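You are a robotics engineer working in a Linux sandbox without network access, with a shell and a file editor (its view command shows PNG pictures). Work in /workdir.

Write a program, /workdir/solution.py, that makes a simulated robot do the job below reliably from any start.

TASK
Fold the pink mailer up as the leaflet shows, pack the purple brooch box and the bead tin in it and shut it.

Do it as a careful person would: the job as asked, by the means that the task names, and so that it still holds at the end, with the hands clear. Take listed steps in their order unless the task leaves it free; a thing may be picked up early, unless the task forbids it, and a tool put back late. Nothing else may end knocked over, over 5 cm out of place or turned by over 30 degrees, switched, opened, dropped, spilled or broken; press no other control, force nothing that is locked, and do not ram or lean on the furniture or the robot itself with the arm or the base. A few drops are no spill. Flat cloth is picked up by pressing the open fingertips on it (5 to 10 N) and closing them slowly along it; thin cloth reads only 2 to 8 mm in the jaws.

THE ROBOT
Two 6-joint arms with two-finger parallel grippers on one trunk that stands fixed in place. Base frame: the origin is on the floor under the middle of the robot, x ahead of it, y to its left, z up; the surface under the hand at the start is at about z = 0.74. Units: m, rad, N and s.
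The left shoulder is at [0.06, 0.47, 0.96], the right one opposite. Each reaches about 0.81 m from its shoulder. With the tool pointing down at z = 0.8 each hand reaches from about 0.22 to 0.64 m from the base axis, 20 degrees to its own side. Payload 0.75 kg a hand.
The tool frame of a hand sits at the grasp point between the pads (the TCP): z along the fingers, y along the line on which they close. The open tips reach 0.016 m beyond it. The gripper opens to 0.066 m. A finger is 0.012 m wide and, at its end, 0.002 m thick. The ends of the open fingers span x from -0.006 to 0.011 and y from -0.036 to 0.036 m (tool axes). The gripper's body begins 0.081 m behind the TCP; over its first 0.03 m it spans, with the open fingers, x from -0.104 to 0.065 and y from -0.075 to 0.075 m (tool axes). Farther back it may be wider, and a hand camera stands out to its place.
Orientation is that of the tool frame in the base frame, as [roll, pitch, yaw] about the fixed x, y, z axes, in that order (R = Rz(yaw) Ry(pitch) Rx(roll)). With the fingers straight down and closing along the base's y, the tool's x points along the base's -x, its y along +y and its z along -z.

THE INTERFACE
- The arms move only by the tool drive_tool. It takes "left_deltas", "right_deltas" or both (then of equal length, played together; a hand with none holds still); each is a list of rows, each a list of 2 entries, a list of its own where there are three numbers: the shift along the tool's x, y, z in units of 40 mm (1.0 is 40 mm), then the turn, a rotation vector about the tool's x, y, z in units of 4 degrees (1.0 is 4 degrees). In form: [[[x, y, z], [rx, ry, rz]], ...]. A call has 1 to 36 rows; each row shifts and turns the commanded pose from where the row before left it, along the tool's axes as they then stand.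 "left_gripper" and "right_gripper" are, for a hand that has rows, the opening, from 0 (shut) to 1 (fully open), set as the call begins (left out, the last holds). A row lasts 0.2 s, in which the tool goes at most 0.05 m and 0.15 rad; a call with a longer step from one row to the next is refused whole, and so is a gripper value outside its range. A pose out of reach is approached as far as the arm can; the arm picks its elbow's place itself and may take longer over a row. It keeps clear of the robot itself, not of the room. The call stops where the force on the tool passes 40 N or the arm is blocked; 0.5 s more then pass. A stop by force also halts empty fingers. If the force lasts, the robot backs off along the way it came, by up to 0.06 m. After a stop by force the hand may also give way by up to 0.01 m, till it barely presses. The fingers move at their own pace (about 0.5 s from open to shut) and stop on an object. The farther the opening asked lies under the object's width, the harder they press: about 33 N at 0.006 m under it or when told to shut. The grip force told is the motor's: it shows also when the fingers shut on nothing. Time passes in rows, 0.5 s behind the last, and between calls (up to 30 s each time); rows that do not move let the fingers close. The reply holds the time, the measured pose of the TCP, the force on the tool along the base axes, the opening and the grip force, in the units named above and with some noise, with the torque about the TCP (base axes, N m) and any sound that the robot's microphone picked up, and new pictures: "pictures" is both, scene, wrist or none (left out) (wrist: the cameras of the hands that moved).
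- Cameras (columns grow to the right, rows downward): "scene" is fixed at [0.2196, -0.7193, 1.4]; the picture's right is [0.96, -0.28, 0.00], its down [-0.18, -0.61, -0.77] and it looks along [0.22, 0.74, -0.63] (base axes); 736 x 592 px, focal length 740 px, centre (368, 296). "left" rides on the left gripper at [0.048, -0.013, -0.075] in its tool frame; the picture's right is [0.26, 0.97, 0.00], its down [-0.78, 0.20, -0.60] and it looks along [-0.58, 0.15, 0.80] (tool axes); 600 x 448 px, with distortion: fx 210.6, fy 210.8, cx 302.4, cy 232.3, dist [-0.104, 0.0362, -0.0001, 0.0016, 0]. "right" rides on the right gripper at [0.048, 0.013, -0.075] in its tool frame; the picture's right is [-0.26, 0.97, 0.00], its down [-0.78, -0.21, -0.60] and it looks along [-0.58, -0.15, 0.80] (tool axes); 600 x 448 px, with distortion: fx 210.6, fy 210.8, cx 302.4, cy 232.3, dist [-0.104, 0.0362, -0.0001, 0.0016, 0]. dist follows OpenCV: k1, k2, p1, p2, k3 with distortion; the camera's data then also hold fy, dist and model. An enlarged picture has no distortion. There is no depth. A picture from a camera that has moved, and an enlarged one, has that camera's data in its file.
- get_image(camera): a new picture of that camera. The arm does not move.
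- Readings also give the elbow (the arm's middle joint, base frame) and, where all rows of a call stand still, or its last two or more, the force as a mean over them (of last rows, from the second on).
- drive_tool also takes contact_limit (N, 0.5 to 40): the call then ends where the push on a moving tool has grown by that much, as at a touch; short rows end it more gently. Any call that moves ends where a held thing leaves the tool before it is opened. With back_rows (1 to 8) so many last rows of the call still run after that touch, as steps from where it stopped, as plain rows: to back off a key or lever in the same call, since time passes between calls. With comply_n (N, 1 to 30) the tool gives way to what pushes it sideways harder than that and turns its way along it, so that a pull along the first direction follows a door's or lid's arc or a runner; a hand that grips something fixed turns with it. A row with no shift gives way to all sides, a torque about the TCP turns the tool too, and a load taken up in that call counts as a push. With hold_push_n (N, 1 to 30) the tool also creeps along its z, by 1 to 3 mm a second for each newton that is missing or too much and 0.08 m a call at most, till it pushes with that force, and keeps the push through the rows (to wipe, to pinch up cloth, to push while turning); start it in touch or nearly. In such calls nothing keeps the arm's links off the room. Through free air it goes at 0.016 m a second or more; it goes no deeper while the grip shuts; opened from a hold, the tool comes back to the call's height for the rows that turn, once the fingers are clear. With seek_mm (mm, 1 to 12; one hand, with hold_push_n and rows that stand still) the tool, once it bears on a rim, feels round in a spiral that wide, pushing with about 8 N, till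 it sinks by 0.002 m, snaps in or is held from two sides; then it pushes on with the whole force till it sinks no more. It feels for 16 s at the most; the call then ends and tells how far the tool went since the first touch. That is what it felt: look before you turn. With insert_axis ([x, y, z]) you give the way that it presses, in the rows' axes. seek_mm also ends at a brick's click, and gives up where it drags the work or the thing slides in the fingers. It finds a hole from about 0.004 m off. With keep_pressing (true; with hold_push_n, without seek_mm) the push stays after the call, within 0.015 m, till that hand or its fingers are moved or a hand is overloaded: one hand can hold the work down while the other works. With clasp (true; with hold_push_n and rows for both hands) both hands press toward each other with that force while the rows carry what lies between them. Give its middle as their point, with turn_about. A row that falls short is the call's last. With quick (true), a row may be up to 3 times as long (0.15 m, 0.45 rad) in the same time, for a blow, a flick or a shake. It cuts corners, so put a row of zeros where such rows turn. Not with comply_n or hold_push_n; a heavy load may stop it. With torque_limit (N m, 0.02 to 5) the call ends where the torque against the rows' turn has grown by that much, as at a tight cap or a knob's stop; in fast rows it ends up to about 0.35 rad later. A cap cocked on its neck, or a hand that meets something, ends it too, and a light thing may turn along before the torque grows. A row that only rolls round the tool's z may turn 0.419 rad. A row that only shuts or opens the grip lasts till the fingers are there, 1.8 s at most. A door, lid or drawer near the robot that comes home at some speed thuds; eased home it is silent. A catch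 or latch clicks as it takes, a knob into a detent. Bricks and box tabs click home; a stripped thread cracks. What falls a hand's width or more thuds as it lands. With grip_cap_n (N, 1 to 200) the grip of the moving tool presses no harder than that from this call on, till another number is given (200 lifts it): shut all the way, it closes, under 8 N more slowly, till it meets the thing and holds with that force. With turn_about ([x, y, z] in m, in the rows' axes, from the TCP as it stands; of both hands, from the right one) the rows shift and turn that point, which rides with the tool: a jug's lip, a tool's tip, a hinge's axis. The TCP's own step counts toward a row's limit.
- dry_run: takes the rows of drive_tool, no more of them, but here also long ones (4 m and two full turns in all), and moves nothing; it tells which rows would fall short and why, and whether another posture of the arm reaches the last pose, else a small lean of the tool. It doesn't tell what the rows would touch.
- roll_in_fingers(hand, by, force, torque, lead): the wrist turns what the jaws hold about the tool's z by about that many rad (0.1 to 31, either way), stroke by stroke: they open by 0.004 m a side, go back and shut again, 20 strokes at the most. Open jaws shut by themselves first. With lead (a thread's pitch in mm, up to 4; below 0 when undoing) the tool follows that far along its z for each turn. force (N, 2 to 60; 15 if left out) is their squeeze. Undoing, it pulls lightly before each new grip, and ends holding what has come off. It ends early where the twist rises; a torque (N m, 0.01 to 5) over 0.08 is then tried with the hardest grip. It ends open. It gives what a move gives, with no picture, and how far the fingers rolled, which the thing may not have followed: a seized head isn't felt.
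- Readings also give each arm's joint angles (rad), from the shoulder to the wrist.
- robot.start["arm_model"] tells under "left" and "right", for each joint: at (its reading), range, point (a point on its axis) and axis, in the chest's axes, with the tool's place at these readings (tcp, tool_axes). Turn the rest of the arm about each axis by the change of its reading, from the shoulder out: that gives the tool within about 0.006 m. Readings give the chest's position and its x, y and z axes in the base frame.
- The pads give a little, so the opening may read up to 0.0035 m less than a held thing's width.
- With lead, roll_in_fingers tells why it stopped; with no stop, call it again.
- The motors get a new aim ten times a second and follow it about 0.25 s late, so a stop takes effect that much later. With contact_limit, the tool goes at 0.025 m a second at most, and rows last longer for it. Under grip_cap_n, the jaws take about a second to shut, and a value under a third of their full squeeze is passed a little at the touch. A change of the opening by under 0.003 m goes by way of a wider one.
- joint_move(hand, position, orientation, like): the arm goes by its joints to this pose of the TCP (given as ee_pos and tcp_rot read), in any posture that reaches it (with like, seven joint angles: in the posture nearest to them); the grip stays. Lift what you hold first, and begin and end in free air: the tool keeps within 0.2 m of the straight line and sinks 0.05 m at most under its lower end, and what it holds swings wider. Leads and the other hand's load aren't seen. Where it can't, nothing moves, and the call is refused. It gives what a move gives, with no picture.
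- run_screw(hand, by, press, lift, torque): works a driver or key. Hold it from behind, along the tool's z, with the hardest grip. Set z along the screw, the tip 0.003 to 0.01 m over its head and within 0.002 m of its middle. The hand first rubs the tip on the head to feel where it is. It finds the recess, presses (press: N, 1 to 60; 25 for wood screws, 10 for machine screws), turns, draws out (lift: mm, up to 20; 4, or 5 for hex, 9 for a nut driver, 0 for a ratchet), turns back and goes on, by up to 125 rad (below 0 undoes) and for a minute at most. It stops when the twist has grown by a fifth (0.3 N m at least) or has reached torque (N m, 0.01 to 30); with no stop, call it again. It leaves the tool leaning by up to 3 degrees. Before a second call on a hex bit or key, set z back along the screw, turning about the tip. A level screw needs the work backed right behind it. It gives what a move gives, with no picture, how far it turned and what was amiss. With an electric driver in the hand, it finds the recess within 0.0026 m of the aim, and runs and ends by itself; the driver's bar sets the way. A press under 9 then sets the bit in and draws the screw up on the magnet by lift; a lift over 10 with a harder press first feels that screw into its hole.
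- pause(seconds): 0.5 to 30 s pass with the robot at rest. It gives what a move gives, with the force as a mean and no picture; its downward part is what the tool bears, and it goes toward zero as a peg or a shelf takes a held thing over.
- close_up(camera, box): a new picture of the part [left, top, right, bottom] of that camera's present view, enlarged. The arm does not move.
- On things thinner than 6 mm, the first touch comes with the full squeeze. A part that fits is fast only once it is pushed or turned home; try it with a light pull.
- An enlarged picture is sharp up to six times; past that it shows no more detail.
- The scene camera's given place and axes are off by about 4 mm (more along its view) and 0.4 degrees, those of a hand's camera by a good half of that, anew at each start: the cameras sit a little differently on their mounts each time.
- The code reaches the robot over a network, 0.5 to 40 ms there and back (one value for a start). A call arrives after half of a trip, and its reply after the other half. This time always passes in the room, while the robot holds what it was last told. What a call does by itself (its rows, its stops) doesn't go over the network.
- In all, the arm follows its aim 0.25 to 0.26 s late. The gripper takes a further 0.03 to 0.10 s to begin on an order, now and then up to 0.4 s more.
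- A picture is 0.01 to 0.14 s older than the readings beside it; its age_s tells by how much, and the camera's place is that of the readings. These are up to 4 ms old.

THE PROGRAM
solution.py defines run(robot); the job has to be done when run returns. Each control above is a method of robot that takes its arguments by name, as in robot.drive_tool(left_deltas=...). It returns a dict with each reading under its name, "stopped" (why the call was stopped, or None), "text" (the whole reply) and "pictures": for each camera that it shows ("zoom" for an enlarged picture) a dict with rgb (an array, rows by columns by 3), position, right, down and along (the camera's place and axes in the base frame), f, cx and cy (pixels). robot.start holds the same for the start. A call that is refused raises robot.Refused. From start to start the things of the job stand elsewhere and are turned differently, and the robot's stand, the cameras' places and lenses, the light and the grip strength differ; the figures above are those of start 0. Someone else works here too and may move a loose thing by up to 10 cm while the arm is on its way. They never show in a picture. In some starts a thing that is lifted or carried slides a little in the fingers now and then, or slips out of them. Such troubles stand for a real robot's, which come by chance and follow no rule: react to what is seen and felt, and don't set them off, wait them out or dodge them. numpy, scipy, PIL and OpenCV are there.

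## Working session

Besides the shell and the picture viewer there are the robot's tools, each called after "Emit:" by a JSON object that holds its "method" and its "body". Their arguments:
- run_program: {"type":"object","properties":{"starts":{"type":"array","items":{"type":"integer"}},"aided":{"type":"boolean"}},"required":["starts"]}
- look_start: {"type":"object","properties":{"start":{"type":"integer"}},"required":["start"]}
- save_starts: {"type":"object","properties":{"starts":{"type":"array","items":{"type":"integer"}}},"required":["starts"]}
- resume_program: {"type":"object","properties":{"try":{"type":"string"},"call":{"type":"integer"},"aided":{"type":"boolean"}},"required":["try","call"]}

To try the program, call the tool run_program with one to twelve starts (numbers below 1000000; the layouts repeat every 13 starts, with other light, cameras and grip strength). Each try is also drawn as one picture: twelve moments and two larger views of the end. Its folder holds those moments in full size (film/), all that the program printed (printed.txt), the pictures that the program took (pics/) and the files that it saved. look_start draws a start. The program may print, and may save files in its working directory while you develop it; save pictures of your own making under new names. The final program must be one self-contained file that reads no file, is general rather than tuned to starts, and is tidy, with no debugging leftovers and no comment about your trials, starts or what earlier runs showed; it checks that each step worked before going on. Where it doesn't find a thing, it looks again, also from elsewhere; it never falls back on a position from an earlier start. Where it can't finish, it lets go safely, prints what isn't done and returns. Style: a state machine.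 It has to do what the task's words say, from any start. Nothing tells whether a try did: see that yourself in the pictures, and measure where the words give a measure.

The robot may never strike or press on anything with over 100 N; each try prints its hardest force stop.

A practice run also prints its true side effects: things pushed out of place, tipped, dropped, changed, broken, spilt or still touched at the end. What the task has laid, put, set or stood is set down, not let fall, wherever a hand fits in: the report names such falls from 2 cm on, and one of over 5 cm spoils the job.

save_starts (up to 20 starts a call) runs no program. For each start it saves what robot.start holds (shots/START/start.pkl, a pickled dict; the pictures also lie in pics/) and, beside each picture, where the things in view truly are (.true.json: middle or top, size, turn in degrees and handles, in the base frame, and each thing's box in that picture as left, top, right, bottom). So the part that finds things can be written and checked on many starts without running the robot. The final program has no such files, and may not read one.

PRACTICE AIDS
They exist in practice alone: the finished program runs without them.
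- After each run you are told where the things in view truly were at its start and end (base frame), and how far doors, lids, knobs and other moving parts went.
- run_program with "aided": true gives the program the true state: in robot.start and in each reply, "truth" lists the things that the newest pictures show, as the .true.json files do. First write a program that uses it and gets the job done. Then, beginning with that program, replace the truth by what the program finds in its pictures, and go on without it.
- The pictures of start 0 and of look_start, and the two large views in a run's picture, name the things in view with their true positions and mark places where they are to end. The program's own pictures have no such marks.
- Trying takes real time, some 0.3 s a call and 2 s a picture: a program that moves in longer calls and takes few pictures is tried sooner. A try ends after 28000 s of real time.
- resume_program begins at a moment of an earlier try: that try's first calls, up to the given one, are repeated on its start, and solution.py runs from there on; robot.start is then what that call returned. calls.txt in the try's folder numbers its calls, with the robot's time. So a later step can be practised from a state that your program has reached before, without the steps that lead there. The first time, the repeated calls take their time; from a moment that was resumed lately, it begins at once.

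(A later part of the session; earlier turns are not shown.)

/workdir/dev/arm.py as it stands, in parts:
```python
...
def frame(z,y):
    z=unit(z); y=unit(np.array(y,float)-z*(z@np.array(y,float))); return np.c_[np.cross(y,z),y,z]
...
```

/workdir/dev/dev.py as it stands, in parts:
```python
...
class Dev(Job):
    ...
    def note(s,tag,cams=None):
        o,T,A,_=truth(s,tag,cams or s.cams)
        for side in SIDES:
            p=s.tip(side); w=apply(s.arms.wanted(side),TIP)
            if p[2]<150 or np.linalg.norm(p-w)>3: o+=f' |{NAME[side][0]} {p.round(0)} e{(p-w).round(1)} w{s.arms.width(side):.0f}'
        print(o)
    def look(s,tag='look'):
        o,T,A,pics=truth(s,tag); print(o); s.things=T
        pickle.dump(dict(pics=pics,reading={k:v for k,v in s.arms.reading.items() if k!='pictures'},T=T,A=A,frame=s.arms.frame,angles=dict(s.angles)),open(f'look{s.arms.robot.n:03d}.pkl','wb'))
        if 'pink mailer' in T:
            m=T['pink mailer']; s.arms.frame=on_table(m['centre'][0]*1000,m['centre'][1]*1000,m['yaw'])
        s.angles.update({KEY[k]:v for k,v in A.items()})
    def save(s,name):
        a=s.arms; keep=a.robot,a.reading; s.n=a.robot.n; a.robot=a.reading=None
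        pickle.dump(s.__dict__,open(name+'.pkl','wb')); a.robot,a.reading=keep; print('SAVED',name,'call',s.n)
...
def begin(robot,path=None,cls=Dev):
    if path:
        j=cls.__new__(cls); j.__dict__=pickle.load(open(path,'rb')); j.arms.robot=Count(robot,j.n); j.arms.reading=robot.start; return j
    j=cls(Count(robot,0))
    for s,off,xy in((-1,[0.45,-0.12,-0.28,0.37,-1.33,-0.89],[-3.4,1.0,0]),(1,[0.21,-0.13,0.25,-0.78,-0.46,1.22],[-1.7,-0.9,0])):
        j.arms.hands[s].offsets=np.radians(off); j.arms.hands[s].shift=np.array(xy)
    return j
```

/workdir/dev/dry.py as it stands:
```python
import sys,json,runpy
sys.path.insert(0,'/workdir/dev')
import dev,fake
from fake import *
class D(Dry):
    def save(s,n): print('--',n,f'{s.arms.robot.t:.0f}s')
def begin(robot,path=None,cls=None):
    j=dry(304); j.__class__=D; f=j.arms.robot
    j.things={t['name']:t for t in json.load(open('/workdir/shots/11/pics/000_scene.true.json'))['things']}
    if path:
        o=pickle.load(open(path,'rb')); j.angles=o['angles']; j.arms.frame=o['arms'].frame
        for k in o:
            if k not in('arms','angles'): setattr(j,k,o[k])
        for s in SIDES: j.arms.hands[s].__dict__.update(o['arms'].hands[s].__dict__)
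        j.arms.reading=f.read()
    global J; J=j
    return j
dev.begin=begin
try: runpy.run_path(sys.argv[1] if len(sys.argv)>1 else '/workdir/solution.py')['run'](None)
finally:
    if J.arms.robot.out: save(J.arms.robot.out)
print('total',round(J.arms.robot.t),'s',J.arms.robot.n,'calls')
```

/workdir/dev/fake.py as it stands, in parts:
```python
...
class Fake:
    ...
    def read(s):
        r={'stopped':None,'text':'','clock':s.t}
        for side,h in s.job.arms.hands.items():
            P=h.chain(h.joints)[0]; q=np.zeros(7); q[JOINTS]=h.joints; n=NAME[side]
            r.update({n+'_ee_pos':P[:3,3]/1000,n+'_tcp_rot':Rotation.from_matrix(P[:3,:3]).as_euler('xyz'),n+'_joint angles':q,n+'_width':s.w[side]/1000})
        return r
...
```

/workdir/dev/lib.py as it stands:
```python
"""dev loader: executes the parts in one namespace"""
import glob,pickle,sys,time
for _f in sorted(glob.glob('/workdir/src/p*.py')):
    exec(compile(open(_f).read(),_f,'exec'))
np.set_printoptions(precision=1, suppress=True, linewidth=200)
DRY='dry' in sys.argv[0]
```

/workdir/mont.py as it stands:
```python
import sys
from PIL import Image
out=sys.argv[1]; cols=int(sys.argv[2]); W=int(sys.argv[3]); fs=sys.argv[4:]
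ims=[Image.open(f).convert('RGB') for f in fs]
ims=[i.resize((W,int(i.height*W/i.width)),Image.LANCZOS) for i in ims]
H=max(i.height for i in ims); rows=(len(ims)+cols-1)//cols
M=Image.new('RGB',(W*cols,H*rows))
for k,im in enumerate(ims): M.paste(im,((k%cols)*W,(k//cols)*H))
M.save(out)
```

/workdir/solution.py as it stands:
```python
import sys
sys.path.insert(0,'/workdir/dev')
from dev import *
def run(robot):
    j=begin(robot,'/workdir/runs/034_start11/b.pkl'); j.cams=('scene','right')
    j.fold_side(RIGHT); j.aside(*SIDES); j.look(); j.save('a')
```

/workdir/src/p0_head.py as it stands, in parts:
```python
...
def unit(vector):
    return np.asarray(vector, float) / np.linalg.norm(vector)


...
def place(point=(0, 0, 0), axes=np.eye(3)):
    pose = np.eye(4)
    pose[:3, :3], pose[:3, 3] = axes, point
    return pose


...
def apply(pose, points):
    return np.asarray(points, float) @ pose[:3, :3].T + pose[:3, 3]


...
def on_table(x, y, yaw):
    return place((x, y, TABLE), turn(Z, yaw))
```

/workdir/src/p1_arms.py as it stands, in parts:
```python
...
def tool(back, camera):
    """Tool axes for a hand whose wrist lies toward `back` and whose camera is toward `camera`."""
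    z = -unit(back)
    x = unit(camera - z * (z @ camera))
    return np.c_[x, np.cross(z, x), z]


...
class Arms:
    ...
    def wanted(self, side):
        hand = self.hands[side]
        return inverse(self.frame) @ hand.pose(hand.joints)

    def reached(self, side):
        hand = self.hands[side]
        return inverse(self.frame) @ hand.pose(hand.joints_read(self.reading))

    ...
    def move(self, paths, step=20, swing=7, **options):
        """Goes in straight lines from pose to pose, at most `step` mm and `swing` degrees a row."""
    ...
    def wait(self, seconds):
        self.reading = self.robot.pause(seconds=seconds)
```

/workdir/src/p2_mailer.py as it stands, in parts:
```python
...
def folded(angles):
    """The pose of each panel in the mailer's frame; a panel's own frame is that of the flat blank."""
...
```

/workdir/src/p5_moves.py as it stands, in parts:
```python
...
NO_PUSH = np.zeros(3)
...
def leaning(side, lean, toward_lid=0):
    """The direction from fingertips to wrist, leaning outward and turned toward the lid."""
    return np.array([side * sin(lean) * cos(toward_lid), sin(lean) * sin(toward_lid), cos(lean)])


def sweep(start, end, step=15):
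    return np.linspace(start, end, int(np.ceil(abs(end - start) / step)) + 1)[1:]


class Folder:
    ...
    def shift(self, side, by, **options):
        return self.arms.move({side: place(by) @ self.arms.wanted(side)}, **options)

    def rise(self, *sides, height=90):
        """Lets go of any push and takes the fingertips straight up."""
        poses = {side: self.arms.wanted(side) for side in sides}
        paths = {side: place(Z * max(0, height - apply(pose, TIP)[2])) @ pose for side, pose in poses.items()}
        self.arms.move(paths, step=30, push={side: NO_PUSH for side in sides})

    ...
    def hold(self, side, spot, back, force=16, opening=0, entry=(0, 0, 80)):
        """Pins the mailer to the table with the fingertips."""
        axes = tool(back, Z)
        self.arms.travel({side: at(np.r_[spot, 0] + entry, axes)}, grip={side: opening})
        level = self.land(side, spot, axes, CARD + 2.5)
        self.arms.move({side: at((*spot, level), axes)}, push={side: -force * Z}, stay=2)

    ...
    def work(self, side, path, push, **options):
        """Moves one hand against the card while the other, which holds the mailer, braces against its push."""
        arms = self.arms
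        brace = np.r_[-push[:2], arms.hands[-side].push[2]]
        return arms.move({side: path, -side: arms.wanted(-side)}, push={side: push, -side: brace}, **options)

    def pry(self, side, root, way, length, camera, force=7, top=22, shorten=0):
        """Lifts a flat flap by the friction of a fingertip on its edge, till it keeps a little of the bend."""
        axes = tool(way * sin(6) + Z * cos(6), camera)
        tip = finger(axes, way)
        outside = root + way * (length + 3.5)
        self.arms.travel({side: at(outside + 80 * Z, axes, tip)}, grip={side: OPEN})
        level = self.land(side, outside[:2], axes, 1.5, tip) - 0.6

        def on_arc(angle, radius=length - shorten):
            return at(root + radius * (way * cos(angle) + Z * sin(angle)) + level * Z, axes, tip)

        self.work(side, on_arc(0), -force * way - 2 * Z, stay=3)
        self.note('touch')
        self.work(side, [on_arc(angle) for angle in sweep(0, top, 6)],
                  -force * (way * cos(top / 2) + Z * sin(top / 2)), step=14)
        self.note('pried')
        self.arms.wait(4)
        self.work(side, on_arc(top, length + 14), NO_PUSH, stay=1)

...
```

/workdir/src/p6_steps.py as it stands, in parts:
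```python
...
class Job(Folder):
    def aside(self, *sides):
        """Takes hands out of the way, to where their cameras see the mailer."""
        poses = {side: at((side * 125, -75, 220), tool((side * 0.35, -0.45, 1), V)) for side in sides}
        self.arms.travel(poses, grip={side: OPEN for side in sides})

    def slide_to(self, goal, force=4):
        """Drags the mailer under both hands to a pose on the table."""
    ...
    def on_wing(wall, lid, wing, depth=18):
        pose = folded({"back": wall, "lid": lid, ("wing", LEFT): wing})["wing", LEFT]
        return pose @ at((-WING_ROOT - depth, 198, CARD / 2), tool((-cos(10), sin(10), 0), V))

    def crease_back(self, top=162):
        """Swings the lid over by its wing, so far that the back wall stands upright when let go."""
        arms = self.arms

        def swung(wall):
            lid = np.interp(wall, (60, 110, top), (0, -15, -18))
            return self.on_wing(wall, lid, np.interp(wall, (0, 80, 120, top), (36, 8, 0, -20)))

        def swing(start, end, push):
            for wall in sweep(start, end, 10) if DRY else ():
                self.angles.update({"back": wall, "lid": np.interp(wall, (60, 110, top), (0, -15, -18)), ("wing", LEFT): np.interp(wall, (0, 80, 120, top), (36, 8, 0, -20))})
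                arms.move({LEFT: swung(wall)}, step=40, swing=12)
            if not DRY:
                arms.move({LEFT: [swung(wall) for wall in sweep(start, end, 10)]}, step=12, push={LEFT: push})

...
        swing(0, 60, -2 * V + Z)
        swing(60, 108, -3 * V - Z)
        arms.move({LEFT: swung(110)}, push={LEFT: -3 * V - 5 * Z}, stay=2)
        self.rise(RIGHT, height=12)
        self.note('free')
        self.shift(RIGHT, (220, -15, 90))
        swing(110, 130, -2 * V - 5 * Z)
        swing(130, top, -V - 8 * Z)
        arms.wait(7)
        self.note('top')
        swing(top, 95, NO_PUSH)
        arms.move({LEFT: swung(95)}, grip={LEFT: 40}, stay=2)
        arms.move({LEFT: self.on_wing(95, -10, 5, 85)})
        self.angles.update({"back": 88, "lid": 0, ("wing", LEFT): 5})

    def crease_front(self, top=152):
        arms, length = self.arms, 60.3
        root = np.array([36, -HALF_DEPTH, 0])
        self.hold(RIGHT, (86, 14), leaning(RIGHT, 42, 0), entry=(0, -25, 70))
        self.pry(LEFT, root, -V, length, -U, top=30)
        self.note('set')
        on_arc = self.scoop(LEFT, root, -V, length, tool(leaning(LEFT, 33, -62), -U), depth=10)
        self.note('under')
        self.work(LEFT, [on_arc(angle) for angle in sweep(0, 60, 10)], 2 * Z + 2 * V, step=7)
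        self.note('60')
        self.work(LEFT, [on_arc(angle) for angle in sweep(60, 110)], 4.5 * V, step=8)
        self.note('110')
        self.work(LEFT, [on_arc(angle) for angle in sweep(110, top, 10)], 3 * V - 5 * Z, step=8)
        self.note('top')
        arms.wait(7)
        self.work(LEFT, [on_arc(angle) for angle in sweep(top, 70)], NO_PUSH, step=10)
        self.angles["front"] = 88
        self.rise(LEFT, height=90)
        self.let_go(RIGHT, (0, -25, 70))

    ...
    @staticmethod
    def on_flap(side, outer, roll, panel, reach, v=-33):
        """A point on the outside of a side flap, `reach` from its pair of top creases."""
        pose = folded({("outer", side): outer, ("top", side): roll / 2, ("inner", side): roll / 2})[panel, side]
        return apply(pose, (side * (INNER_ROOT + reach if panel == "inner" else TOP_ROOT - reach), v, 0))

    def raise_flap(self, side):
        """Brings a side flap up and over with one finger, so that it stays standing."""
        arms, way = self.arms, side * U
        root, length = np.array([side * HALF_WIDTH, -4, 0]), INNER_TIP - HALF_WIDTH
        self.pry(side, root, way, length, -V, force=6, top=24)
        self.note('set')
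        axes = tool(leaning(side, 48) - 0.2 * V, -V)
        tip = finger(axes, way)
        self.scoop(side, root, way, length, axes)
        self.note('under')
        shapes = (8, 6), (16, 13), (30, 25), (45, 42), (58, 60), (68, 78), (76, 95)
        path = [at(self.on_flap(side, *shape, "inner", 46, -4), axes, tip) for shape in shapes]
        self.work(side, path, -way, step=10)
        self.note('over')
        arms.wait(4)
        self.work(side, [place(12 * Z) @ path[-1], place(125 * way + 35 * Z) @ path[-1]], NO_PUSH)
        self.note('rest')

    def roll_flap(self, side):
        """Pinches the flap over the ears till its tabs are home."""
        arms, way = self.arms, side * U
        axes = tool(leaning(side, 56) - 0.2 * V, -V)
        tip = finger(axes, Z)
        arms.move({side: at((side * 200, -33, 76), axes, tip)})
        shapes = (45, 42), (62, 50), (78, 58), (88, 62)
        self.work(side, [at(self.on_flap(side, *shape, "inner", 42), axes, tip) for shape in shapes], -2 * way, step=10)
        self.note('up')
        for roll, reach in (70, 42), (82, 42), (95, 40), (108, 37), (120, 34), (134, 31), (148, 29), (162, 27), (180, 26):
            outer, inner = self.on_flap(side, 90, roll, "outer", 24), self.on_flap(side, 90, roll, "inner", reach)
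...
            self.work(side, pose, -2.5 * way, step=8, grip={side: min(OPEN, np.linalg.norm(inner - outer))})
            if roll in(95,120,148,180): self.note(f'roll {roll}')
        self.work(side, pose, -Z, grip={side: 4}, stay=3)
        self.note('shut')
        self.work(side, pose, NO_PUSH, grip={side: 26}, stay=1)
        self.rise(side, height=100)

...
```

Emit:
{"method": "resume_program", "body": {"try": "034_start11", "call": 181, "aided": true}}

```text
start 11: the program ran to its end; ended at 403 s after 64 calls; force stops 0; side effects: none; picture: runs/035_start11/film.png
truly, at the start (base frame, m): pink mailer middle [0.304, 0.0, 0.741], turned -88.0 degrees; purple brooch box middle [0.402, 0.331, 0.749], turned -103.0 degrees; pink mailer inside top [0.308, 0.001, 0.743], turned -88.0 degrees; bead tin middle [0.474, -0.226, 0.748], turned 56.0 degrees; pink mailer right outer wall middle [0.31, -0.128, 0.741], turned to 0.0 degrees (shut 90.0, open 0.0); pink mailer right wall top middle [0.311, -0.162, 0.741], turned to 0.0 degrees (shut 90.0, open 0.0); pink mailer right back ear middle [0.4, -0.118, 0.741], turned to 0.0 degrees (shut 90.0, open 0.0); pink mailer right inner wall middle [0.313, -0.196, 0.741], turned to 0.0 degrees (shut 90.0, open 0.0); pink mailer right front ear middle [0.219, -0.126, 0.741], turned to -0.0 degrees (shut 90.0, open 0.0); pink mailer left back ear middle [0.39, 0.126, 0.741], turned to 0.0 degrees (shut 90.0, open 0.0); pink mailer left inner wall middle [0.296, 0.196, 0.741], turned to 0.0 degrees (shut 90.0, open 0.0); pink mailer left wall top middle [0.297, 0.163, 0.741], turned to 0.0 degrees (shut 90.0, open 0.0); pink mailer back wall middle [0.397, 0.004, 0.741], turned to -0.0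 degrees (shut 90.0, open 0.0); pink mailer left outer wall middle [0.299, 0.129, 0.741], turned to 0.0 degrees (shut 90.0, open 0.0); pink mailer right lid wing middle [0.493, -0.101, 0.741], turned to 0.0 degrees (shut 90.0, open 0.0); pink mailer front wall middle [0.213, -0.004, 0.741], turned to 0.0 degrees (shut 90.0, open 0.0)
truly, at the end (base frame, m): pink mailer middle [0.424, -0.004, 0.741], turned -95.0 degrees; purple brooch box middle [0.402, 0.331, 0.749], turned -103.0 degrees; pink mailer inside top [0.428, -0.004, 0.743], turned -95.0 degrees; bead tin middle [0.397, -0.424, 0.748], turned 0.0 degrees; pink mailer right inner wall middle [0.414, -0.117, 0.817], turned to 60.7 degrees (shut 90.0, open 0.0); pink mailer right wall top middle [0.412, -0.139, 0.794], turned to 23.7 degrees (shut 90.0, open 0.0); pink mailer left front ear middle [0.389, 0.098, 0.777], turned to 83.5 degrees (shut 90.0, open 0.0); pink mailer right front ear middle [0.371, -0.102, 0.777], turned to 75.1 degrees (shut 90.0, open 0.0); pink mailer left lid wing middle [0.528, 0.097, 0.859], turned to 2.6 degrees (shut 90.0, open 0.0); pink mailer right lid wing middle [0.509, -0.121, 0.859], turned to 1.3 degrees (shut 90.0, open 0.0); pink mailer right outer wall middle [0.414, -0.12, 0.766], turned to 53.3 degrees (shut 90.0, open 0.0); pink mailer left back ear middle [0.477, 0.09, 0.777], turned to 82.7 degrees (shut 90.0, open 0.0); pink mailer right back ear middle [0.46, -0.106, 0.777], turned to 82.9 degrees (shut 90.0, open 0.0); pink mailer front wall middle [0.354, 0.002, 0.77], turned to 73.1 degrees (shut 90.0, open 0.0); pink mailer tuck flap middle [0.543, -0.014, 0.941], turned to -1.1 degrees (shut 90.0, open 0.0); pink mailer left outer wall middle [0.435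, 0.125, 0.742], turned to 0.3 degrees (shut 90.0, open 0.0)
truly, parts that move: pink mailer right outer wall turns from 90 (shut) to 0 (open) degrees: 0 at the start, 0 to 96.3 on the way, 53.3 at the end; pink mailer right wall top turns from 90 (shut) to 0 (open) degrees: 0 at the start, -0.2 to 56.1 on the way, 23.7 at the end; pink mailer right back ear turns from 90 (shut) to 0 (open) degrees: 0 at the start, -12.5 to 144.2 on the way, 82.9 at the end; pink mailer right inner wall turns from 90 (shut) to 0 (open) degrees: 0 at the start, -0.2 to 114.3 on the way, 60.7 at the end; pink mailer right front ear turns from 90 (shut) to 0 (open) degrees: -0 at the start, -24.7 to 119.5 on the way, 75.1 at the end; pink mailer left back ear turns from 90 (shut) to 0 (open) degrees: 0 at the start, -12.5 to 144.4 on the way, 82.7 at the end; pink mailer left inner wall turns from 90 (shut) to 0 (open) degrees: 0 at the start, 0 to 0.1 on the way, 0.1 at the end; pink mailer left wall top turns from 90 (shut) to 0 (open) degrees: 0 at the start, -0.1 to 0.4 on the way, 0.3 at the end
[192 348s] touch: M=424,-5,-95 bw=76 fw=84 l=2 lbe=83 lfe=84 rbe=83 rfe=68 |l [-37. -15.   5.] e[-1.7 -1.1 -0.3] w0 |r [194.  -3.   4.] e[1.  0.8 0.7] w66
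[195 349s] pried: M=424,-5,-95 bw=76 fw=84 l=2 lbe=83 lfe=84 rbe=83 rfe=68 riw=16 row=6 rwt=25 |l [-37. -15.   5.] e[-1.6 -1.  -0.2] w0 |r [175.  -3.  58.] e[-6.9  1.   2.7] w66
[199 355s] set: M=424,-5,-95 bw=76 fw=84 l=2 lbe=83 lfe=84 rbe=83 rfe=68 riw=2 rwt=9 |l [-36. -15.   6.] e[-0.9 -0.9  0.1] w0 |r [191.  -5.  63.] e[-3.7 -0.7  2.2] w66
[205 361s] under: M=424,-5,-95 bw=76 fw=84 l=2 lbe=83 lfe=84 rbe=83 rfe=68 riw=4 rwt=11 |l [-36. -15.   6.] e[-1.1 -1.1  0.1] w0 |r [184.  -8.  28.] e[-6.  -4.3  2.1] w66
[208 367s] over: M=424,-5,-95 bw=76 fw=76 l=2 lbe=83 lfe=84 rbe=106 rfe=106 riw=14 row=94 rwt=56 |l [-36. -15.   5.] e[-1.2 -1.1 -0. ] w0 |r [ 41.  -5. 102.] e[-0.9 -1.3  2.7] w66
[212 373s] rest: M=424,-5,-95 bw=76 fw=76 l=2 lbe=83 lfe=84 rbe=83 rfe=76 riw=4 row=51 rwt=30 |l [-36. -15.   6.] e[-1.2 -1.1  0.1] w0 |r [164.  -5. 138.] e[-3.4 -1.2  3.9] w66
SAVED r call 212
[216 379s] up: M=424,-5,-95 bw=75 fw=75 l=2 lbe=83 lfe=84 rbe=122 rfe=120 riw=6 row=96 rwt=39 |l [-36. -15.   5.] e[-1.4 -0.9 -0.1] w0 |r [ 81. -32.  65.] e[1.3 0.9 1.5] w66
[221 382s] roll 95: M=425,-4,-95 bw=74 fw=74 l=2 lbe=83 lfe=84 rbe=116 rfe=114 riw=26 row=96 rwt=54 |l [-37. -15.   5.] e[-1.6 -1.1 -0.2] w0 |r [ 76. -26.  57.] e[-0.8  6.8  5.8] w53
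[225 383s] roll 120: M=425,-4,-95 bw=73 fw=73 l=2 lbe=83 lfe=84 rbe=112 rfe=111 riw=69 row=96 rwt=31 |l [-37. -15.   5.] e[-1.7 -1.  -0.2] w0 |r [ 77. -25.  55.] e[-3.5  7.5 10.3] w41
[229 386s] roll 148: M=425,-4,-95 bw=72 fw=72 l=2 lbe=83 lfe=84 rbe=101 rfe=101 riw=98 row=94 rwt=12 |l [-37. -15.   5.] e[-1.7 -0.9 -0.3] w0 |r [ 81. -25.  57.] e[-6.5  7.8 17.1] w33
[233 388s] roll 180: M=425,-4,-95 bw=72 fw=72 l=2 lbe=83 lfe=84 rbe=92 rfe=92 riw=111 row=91 rwt=12 |l [-37. -15.   5.] e[-1.8 -0.8 -0.3] w0 |r [ 86. -25.  57.] e[-9.3  8.  19.6] w29
[236 389s] shut: M=425,-4,-95 bw=73 fw=73 l=2 lbe=83 lfe=84 rbe=92 rfe=92 riw=109 row=91 rwt=14 |l [-37. -15.   5.] e[-1.7 -0.7 -0.2] w0 |r [ 86. -25.  57.] e[-9.3  8.  19.5] w30
[245 403s] look: M=424,-4,-95 bw=73 fw=73 l=2 lbe=83 lfe=84 llw=3 rbe=83 rfe=75 riw=61 row=53 rwt=24
SAVED a call 245
```

```bash
cd /workdir; python3 - <<'E'
s=open('src/p6_steps.py').read()
s=s.replace("(58, 60), (68, 78), (76, 95)","(58, 60), (68, 78)")
a=s.index("        arms.move({side: at((side * 200"); b=s.index("        self.work(side, pose, -Z, grip")
s=s[:a]+'''        arms.move({side: at((side * 195, -33, 103), axes, tip)})
        shapes = (46, 31), (60, 38), (72, 46), (82, 55)
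        self.work(side, [at(self.on_flap(side, *shape, "inner", 51), axes, tip) for shape in shapes], -way, step=10)
        self.note('up')
        for roll, reach in (68, 47), (82, 42), (95, 38), (108, 35), (120, 32), (134, 30), (148, 29), (162, 28), (180, 27):
            outer, inner = self.on_flap(side, 88, roll, "outer", 22), self.on_flap(side, 88, roll, "inner", reach)
            pose = at((outer + inner) / 2, tool(side * unit(np.cross(V, inner - outer)) - 0.2 * V, -V))
            self.work(side, pose, -way - 2.5 * Z, step=8, grip={side: min(OPEN, np.linalg.norm(inner - outer))})
            self.note(f'roll {roll}')
'''+s[b:]
s=s.replace("reach, v=-33):","reach, v=-33):").replace("def roll_flap","def roll_flap")
s=s.replace('''{("outer", side): outer, ("top", side): roll / 2, ("inner", side): roll / 2})''','''{("outer", side): outer, ("top", side): top, ("inner", side): roll - top})''')
s=s.replace('''        pose = folded({("outer", side)''','''        top = np.interp(roll, (0, 80, 180), (0, 60, 90))
        pose = folded({("outer", side)''')
open('src/p6_steps.py','w').write(s)
E
sed -i "s/j.cams=('scene','right')/j.cams=('scene',)/" solution.py; python3 dev/dry.py | sed 's/.finger\/.\(front\|back\) ear=-\?[0-9]*//g' | grep = | cut -c1-150; python3 mont.py v/a.png 3 520 runs/035_start11/s{208,216,221,225,233,245}.jpg
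```

```text
52s fold_side:173>roll_flap:162  R pitch=13 
53s fold_side:173>roll_flap:162  R pitch=16 
57s fold_side:173>roll_flap:162   hands=19
58s fold_side:173>roll_flap:162   hands=2 Rfinger/front=3
59s fold_side:173>roll_flap:164  Rfinger/front=4  hands=2
60s fold_side:173>roll_flap:166  Rfinger/front=1  hands=2
61s fold_side:173>roll_flap:167  hands=0
62s fold_side:174>let_go:49 hands=14
64s fold_side:174>let_go:50 hands=9
71s aside:8 hands=6
```

Emit:
{"method": "resume_program", "body": {"try": "034_start11", "call": 181, "aided": true}}

```text
start 11: the program ran to its end; ended at 403 s after 57 calls; force stops 0; side effects: none; picture: runs/036_start11/film.png
truly, at the start (base frame, m): pink mailer middle [0.304, 0.0, 0.741], turned -88.0 degrees; purple brooch box middle [0.402, 0.331, 0.749], turned -103.0 degrees; pink mailer inside top [0.308, 0.001, 0.743], turned -88.0 degrees; bead tin middle [0.474, -0.226, 0.748], turned 56.0 degrees; pink mailer right outer wall middle [0.31, -0.128, 0.741], turned to 0.0 degrees (shut 90.0, open 0.0); pink mailer right wall top middle [0.311, -0.162, 0.741], turned to 0.0 degrees (shut 90.0, open 0.0); pink mailer right back ear middle [0.4, -0.118, 0.741], turned to 0.0 degrees (shut 90.0, open 0.0); pink mailer right inner wall middle [0.313, -0.196, 0.741], turned to 0.0 degrees (shut 90.0, open 0.0); pink mailer right front ear middle [0.219, -0.126, 0.741], turned to -0.0 degrees (shut 90.0, open 0.0); pink mailer left back ear middle [0.39, 0.126, 0.741], turned to 0.0 degrees (shut 90.0, open 0.0); pink mailer left inner wall middle [0.296, 0.196, 0.741], turned to 0.0 degrees (shut 90.0, open 0.0); pink mailer left wall top middle [0.297, 0.163, 0.741], turned to 0.0 degrees (shut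 90.0, open 0.0); pink mailer back wall middle [0.397, 0.004, 0.741], turned to -0.0 degrees (shut 90.0, open 0.0); pink mailer left outer wall middle [0.299, 0.129, 0.741], turned to 0.0 degrees (shut 90.0, open 0.0); pink mailer right lid wing middle [0.493, -0.101, 0.741], turned to 0.0 degrees (shut 90.0, open 0.0); pink mailer front wall middle [0.213, -0.004, 0.741], turned to 0.0 degrees (shut 90.0, open 0.0)
truly, at the end (base frame, m): pink mailer middle [0.424, -0.003, 0.741], turned -95.0 degrees; purple brooch box middle [0.402, 0.331, 0.749], turned -103.0 degrees; pink mailer inside top [0.428, -0.004, 0.743], turned -95.0 degrees; bead tin middle [0.397, -0.424, 0.748], turned 0.0 degrees; pink mailer right inner wall middle [0.415, -0.116, 0.815], turned to 63.6 degrees (shut 90.0, open 0.0); pink mailer right wall top middle [0.413, -0.139, 0.793], turned to 26.7 degrees (shut 90.0, open 0.0); pink mailer left lid wing middle [0.519, 0.099, 0.861], turned to 2.6 degrees (shut 90.0, open 0.0); pink mailer left front ear middle [0.392, 0.098, 0.776], turned to 83.5 degrees (shut 90.0, open 0.0); pink mailer right front ear middle [0.374, -0.1, 0.776], turned to 77.6 degrees (shut 90.0, open 0.0); pink mailer right lid wing middle [0.501, -0.12, 0.861], turned to 1.3 degrees (shut 90.0, open 0.0); pink mailer right outer wall middle [0.414, -0.12, 0.766], turned to 52.1 degrees (shut 90.0, open 0.0); pink mailer tuck flap middle [0.527, -0.012, 0.945], turned to -1.1 degrees (shut 90.0, open 0.0); pink mailer left back ear middle [0.474, 0.091, 0.776], turned to 82.7 degrees (shut 90.0, open 0.0); pink mailer right back ear middle [0.457, -0.105, 0.776], turned to 82.9 degrees (shut 90.0, open 0.0); pink mailer front wall middle [0.357, 0.002, 0.771],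 turned to 77.4 degrees (shut 90.0, open 0.0); pink mailer lid middle [0.51, -0.011, 0.86], turned to 1.7 degrees (shut 90.0, open 0.0)
truly, parts that move: pink mailer right outer wall turns from 90 (shut) to 0 (open) degrees: 0 at the start, 0 to 94.5 on the way, 52.1 at the end; pink mailer right wall top turns from 90 (shut) to 0 (open) degrees: 0 at the start, -0.2 to 54.9 on the way, 26.7 at the end; pink mailer right back ear turns from 90 (shut) to 0 (open) degrees: 0 at the start, 0 to 109.9 on the way, 82.9 at the end; pink mailer right inner wall turns from 90 (shut) to 0 (open) degrees: 0 at the start, -0.2 to 110.7 on the way, 63.6 at the end; pink mailer right front ear turns from 90 (shut) to 0 (open) degrees: -0 at the start, -0 to 107.4 on the way, 77.6 at the end; pink mailer left back ear turns from 90 (shut) to 0 (open) degrees: 0 at the start, 0 to 82.8 on the way, 82.7 at the end; pink mailer left inner wall turns from 90 (shut) to 0 (open) degrees: 0 at the start, 0 to 0.1 on the way, 0.1 at the end; pink mailer left wall top turns from 90 (shut) to 0 (open) degrees: 0 at the start, 0 to 0.4 on the way, 0.3 at the end
8.] e[-5.5 -4.6  1.7] w66
[203 366s] over: M=424,-4,-95 bw=76 fw=76 l=2 lbe=83 lfe=84 rbe=95 rfe=95 riw=13 row=92 rwt=27 |l [-36. -16.   5.] e[-0.7 -1.7 -0.2] w0 |r [ 57.  -5. 116.] e[-0.5 -1.3  1.2] w66
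[206 372s] rest: M=424,-4,-95 bw=76 fw=76 l=2 lbe=83 lfe=84 rfe=75 riw=5 rwt=12 |l [-36. -16.   5.] e[-0.7 -1.8 -0.1] w0 |r [179.  -5. 152.] e[-3.5 -1.2  2.6] w66
SAVED r call 206
[209 378s] up: M=424,-4,-95 bw=76 fw=75 l=2 lbe=83 lfe=84 rbe=99 rfe=99 riw=14 row=92 rwt=28 |l [-36. -16.   5.] e[-0.8 -1.8 -0.2] w0 |r [ 84. -34.  76.] e[-1.4 -0.6 -0.5] w66
[211 379s] roll 68: M=424,-4,-95 bw=76 fw=75 l=2 lbe=83 lfe=84 rbe=108 rfe=106 riw=16 row=94 rwt=42 |l [-36. -16.   5.] e[-0.8 -1.7 -0.2] w0 |r [ 77. -32.  67.] e[0.2 1.3 3. ] w66
[213 380s] roll 82: M=424,-4,-95 bw=76 fw=75 l=2 lbe=83 lfe=84 rbe=108 rfe=106 riw=15 row=94 rwt=55 |l [-36. -16.   5.] e[-1.  -1.6 -0.3] w0 |r [ 76. -30.  62.] e[-1.1  3.4  4.6] w59
[215 381s] roll 95: M=424,-4,-95 bw=76 fw=75 l=2 lbe=83 lfe=84 rbe=110 rfe=107 riw=35 row=94 rwt=54 |l [-36. -16.   5.] e[-1.2 -1.6 -0.3] w0 |r [ 78. -28.  54.] e[-0.5  5.   1.4] w51
[217 381s] roll 108: M=424,-4,-95 bw=76 fw=75 l=2 lbe=83 lfe=84 rbe=105 rfe=103 riw=62 row=94 rwt=42 |l [-36. -16.   5.] e[-1.3 -1.5 -0.3] w0 |r [ 80. -28.  52.] e[-0.5  5.1  3.1] w41
[219 383s] roll 120: M=424,-4,-95 bw=75 fw=75 l=2 lbe=83 lfe=84 rbe=94 rfe=94 riw=90 row=91 rwt=34 |l [-36. -15.   5.] e[-1.2 -1.5  0. ] w0 |r [ 83. -29.  46.] e[-0.1  3.8  0.3] w38
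[221 384s] roll 134: M=424,-3,-95 bw=75 fw=75 l=2 lbe=83 lfe=84 rbe=94 rfe=94 riw=99 row=91 rwt=30 |l [-36. -15.   5.] e[-1.3 -1.4 -0.1] w0 |r [ 84. -30.  46.] e[-1.7  3.5  3.1] w32
[223 385s] roll 148: M=424,-3,-95 bw=76 fw=75 l=2 lbe=83 lfe=84 rbe=93 rfe=93 riw=106 row=91 rwt=28 |l [-36. -15.   5.] e[-1.4 -1.3 -0.1] w0 |r [ 85. -29.  47.] e[-3.5  3.7  6.7] w28
[225 386s] roll 162: M=424,-3,-95 bw=76 fw=76 l=2 lbe=83 lfe=84 rbe=93 rfe=93 riw=109 row=91 rwt=29 |l [-36. -15.   5.] e[-1.4 -1.3 -0.2] w0 |r [ 86. -29.  48.] e[-5.8  3.6  8.9] w28
[227 388s] roll 180: M=424,-3,-95 bw=77 fw=77 l=2 lbe=83 lfe=84 rbe=93 rfe=93 riw=109 row=91 rwt=29 |l [-36. -15.   5.] e[-1.4 -1.3 -0.1] w0 |r [ 86. -29.  52.] e[-9.8  3.8 14.1] w32
[229 389s] shut: M=424,-3,-95 bw=77 fw=77 l=2 lbe=83 lfe=84 rbe=92 rfe=92 riw=111 row=91 rwt=29 |l [-36. -15.   5.] e[-1.4 -1.3 -0. ] w0 |r [ 87. -29.  52.] e[-9.3  3.8 14.1] w31
[238 403s] look: M=424,-3,-95 bw=77 fw=77 l=2 lbe=83 lfe=84 llw=3 rbe=83 rfe=78 riw=64 row=52 rwt=27
SAVED a call 238
```

```bash
cd /workdir; python3 - <<'E'
s=open('src/p5_moves.py').read()
s=s.replace("    def pry(self",'''    def bear_down(self, side, rounds=7):
        """Keeps a fingertip at its height against the card's spring while the crease gives."""
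        arms = self.arms
        for _ in range(rounds):
            above = arms.reached(side)[2, 3] - arms.wanted(side)[2, 3]
            push = arms.frame[:3, :3].T @ arms.hands[side].push
            push[2] = np.clip(push[2] - 0.4 * above, -16, 0)
            arms.move({side: arms.wanted(side)}, push={side: push}, stay=2)
            print('   above',round(above,1),push)

    def pry(self''')
open('src/p5_moves.py','w').write(s)
s=open('src/p6_steps.py').read()
a=s.index("    def crease_back"); b=s.index("    def crease_front")
s=s[:a]+'''    def crease_back(self, top=162):
        """Swings the lid over by its wing and presses the back wall so far that it stands upright when let go."""
        arms = self.arms

        def swung(wall):
            lid = np.interp(wall, (60, 110, 145, 165), (0, -15, -18, -26))
            return self.on_wing(wall, lid, np.interp(wall, (0, 80, 120, 150), (36, 8, 0, -15)))

        def on_wall(wall):
            return at(apply(folded({"back": wall})["back"], (30, HALF_DEPTH + 47, 0)), tool(leaning(RIGHT, 18, 25), Z))

        def swing(start, end, push):
            for wall in sweep(start, end, 10) if DRY else ():
                self.angles.update({"back": wall, "lid": np.interp(wall, (60, 110, 145, 165), (0, -15, -18, -26)), ("wing", LEFT): np.interp(wall, (0, 80, 120, 150), (36, 8, 0, -15))})
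                arms.move({LEFT: swung(wall)}, step=40, swing=12)
            if not DRY:
                arms.move({LEFT: [swung(wall) for wall in sweep(start, end, 10)]}, step=12, push={LEFT: push})

        self.hold(RIGHT, (-10, -42), leaning(RIGHT, 24, 0), entry=(0, 0, 25))
        swing(0, 60, -2 * V + Z)
        swing(60, 108, -3 * V - Z)
        arms.move({LEFT: swung(110)}, push={LEFT: -3 * V - 5 * Z}, stay=2)
        self.rise(RIGHT, height=12)
        self.note('free')
        self.shift(RIGHT, (220, -15, 90))
        swing(110, 148, -2 * V - 5 * Z)
        self.note('over')
        arms.move({RIGHT: [place((170, 15, 70)) @ on_wall(130), place((0, 8, 25)) @ on_wall(130)]}, step=30)
        arms.move({RIGHT: [on_wall(140), on_wall(150), on_wall(top)], LEFT: [swung(148), swung(150), swung(top)]}, step=8,
                  push={RIGHT: -5 * Z, LEFT: -2 * Z})
        self.note('top')
        self.bear_down(RIGHT)
        self.note('top')
        arms.move({RIGHT: place((0, 8, 25)) @ on_wall(130), LEFT: swung(148)}, push={RIGHT: NO_PUSH, LEFT: -2 * V - 3 * Z})
        self.shift(RIGHT, (190, 10, 45), step=30)
        swing(148, 95, NO_PUSH)
        arms.move({LEFT: swung(95)}, grip={LEFT: 40}, stay=2)
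        arms.move({LEFT: self.on_wing(95, -10, 5, 85)})
        self.angles.update({"back": 88, "lid": 0, ("wing", LEFT): 5})

'''+s[b:]
s=s.replace("""        self.note('top')
        arms.wait(7)
        self.work(LEFT, [on_arc""","""        self.note('top')
        self.bear_down(LEFT)
        self.note('top')
        self.work(LEFT, [on_arc""").replace("crease_front(self, top=152)","crease_front(self, top=156)")
open('src/p6_steps.py','w').write(s)
E
cat > solution.py <<'E'
import sys
sys.path.insert(0,'/workdir/dev')
from dev import *
def run(robot):
    j=begin(robot,'/workdir/runs/025_start11/a.pkl'); j.cams=('scene',)
    j.crease_back(); j.aside(*SIDES); j.look(); j.save('a')
    j.slide_to(on_table(425,0,-90)); j.aside(*SIDES); j.look(); j.save('b')
    j.crease_front(); j.aside(*SIDES); j.look(); j.save('c')
E
python3 dev/dry.py | grep -v above | cut -c1-150
```

```text
16s crease_back:65>rise:33 Rrail/lid=7
27s crease_back:71 Rfinger/back=-1 Rfinger/lid=-1 Lfinger/platform=11
28s crease_back:74>bear_down:65 Rfinger/back=-1 Rfinger/lid=-1
30s crease_back:74>bear_down:65 Rfinger/back=-1 Rfinger/lid=-1
31s crease_back:74>bear_down:65 Rfinger/back=-1 Rfinger/lid=-1
32s crease_back:74>bear_down:65 Rfinger/back=-1 Rfinger/lid=-1
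33s crease_back:74>bear_down:65 Rfinger/back=-1 Rfinger/lid=-1
34s crease_back:74>bear_down:65 Rfinger/back=-1 Rfinger/lid=-1
35s crease_back:74>bear_down:65 Rfinger/back=-1 Rfinger/lid=-1
36s crease_back:76 Rfinger/back=5
53s aside:8 Lfinger/platform=0
-- a 55s
82s slide_to:19 Lcam/Lwing=1 Rcam/Rwing=-1
-- b 91s
99s crease_front:86>hold:44 Rrail/Rwing=4
101s crease_front:86>hold:45 Rrail/Rwing=-0
142s crease_front:102>let_go:50 Rrail/Rwing=0
-- c 151s
total 151 s 87 calls
```

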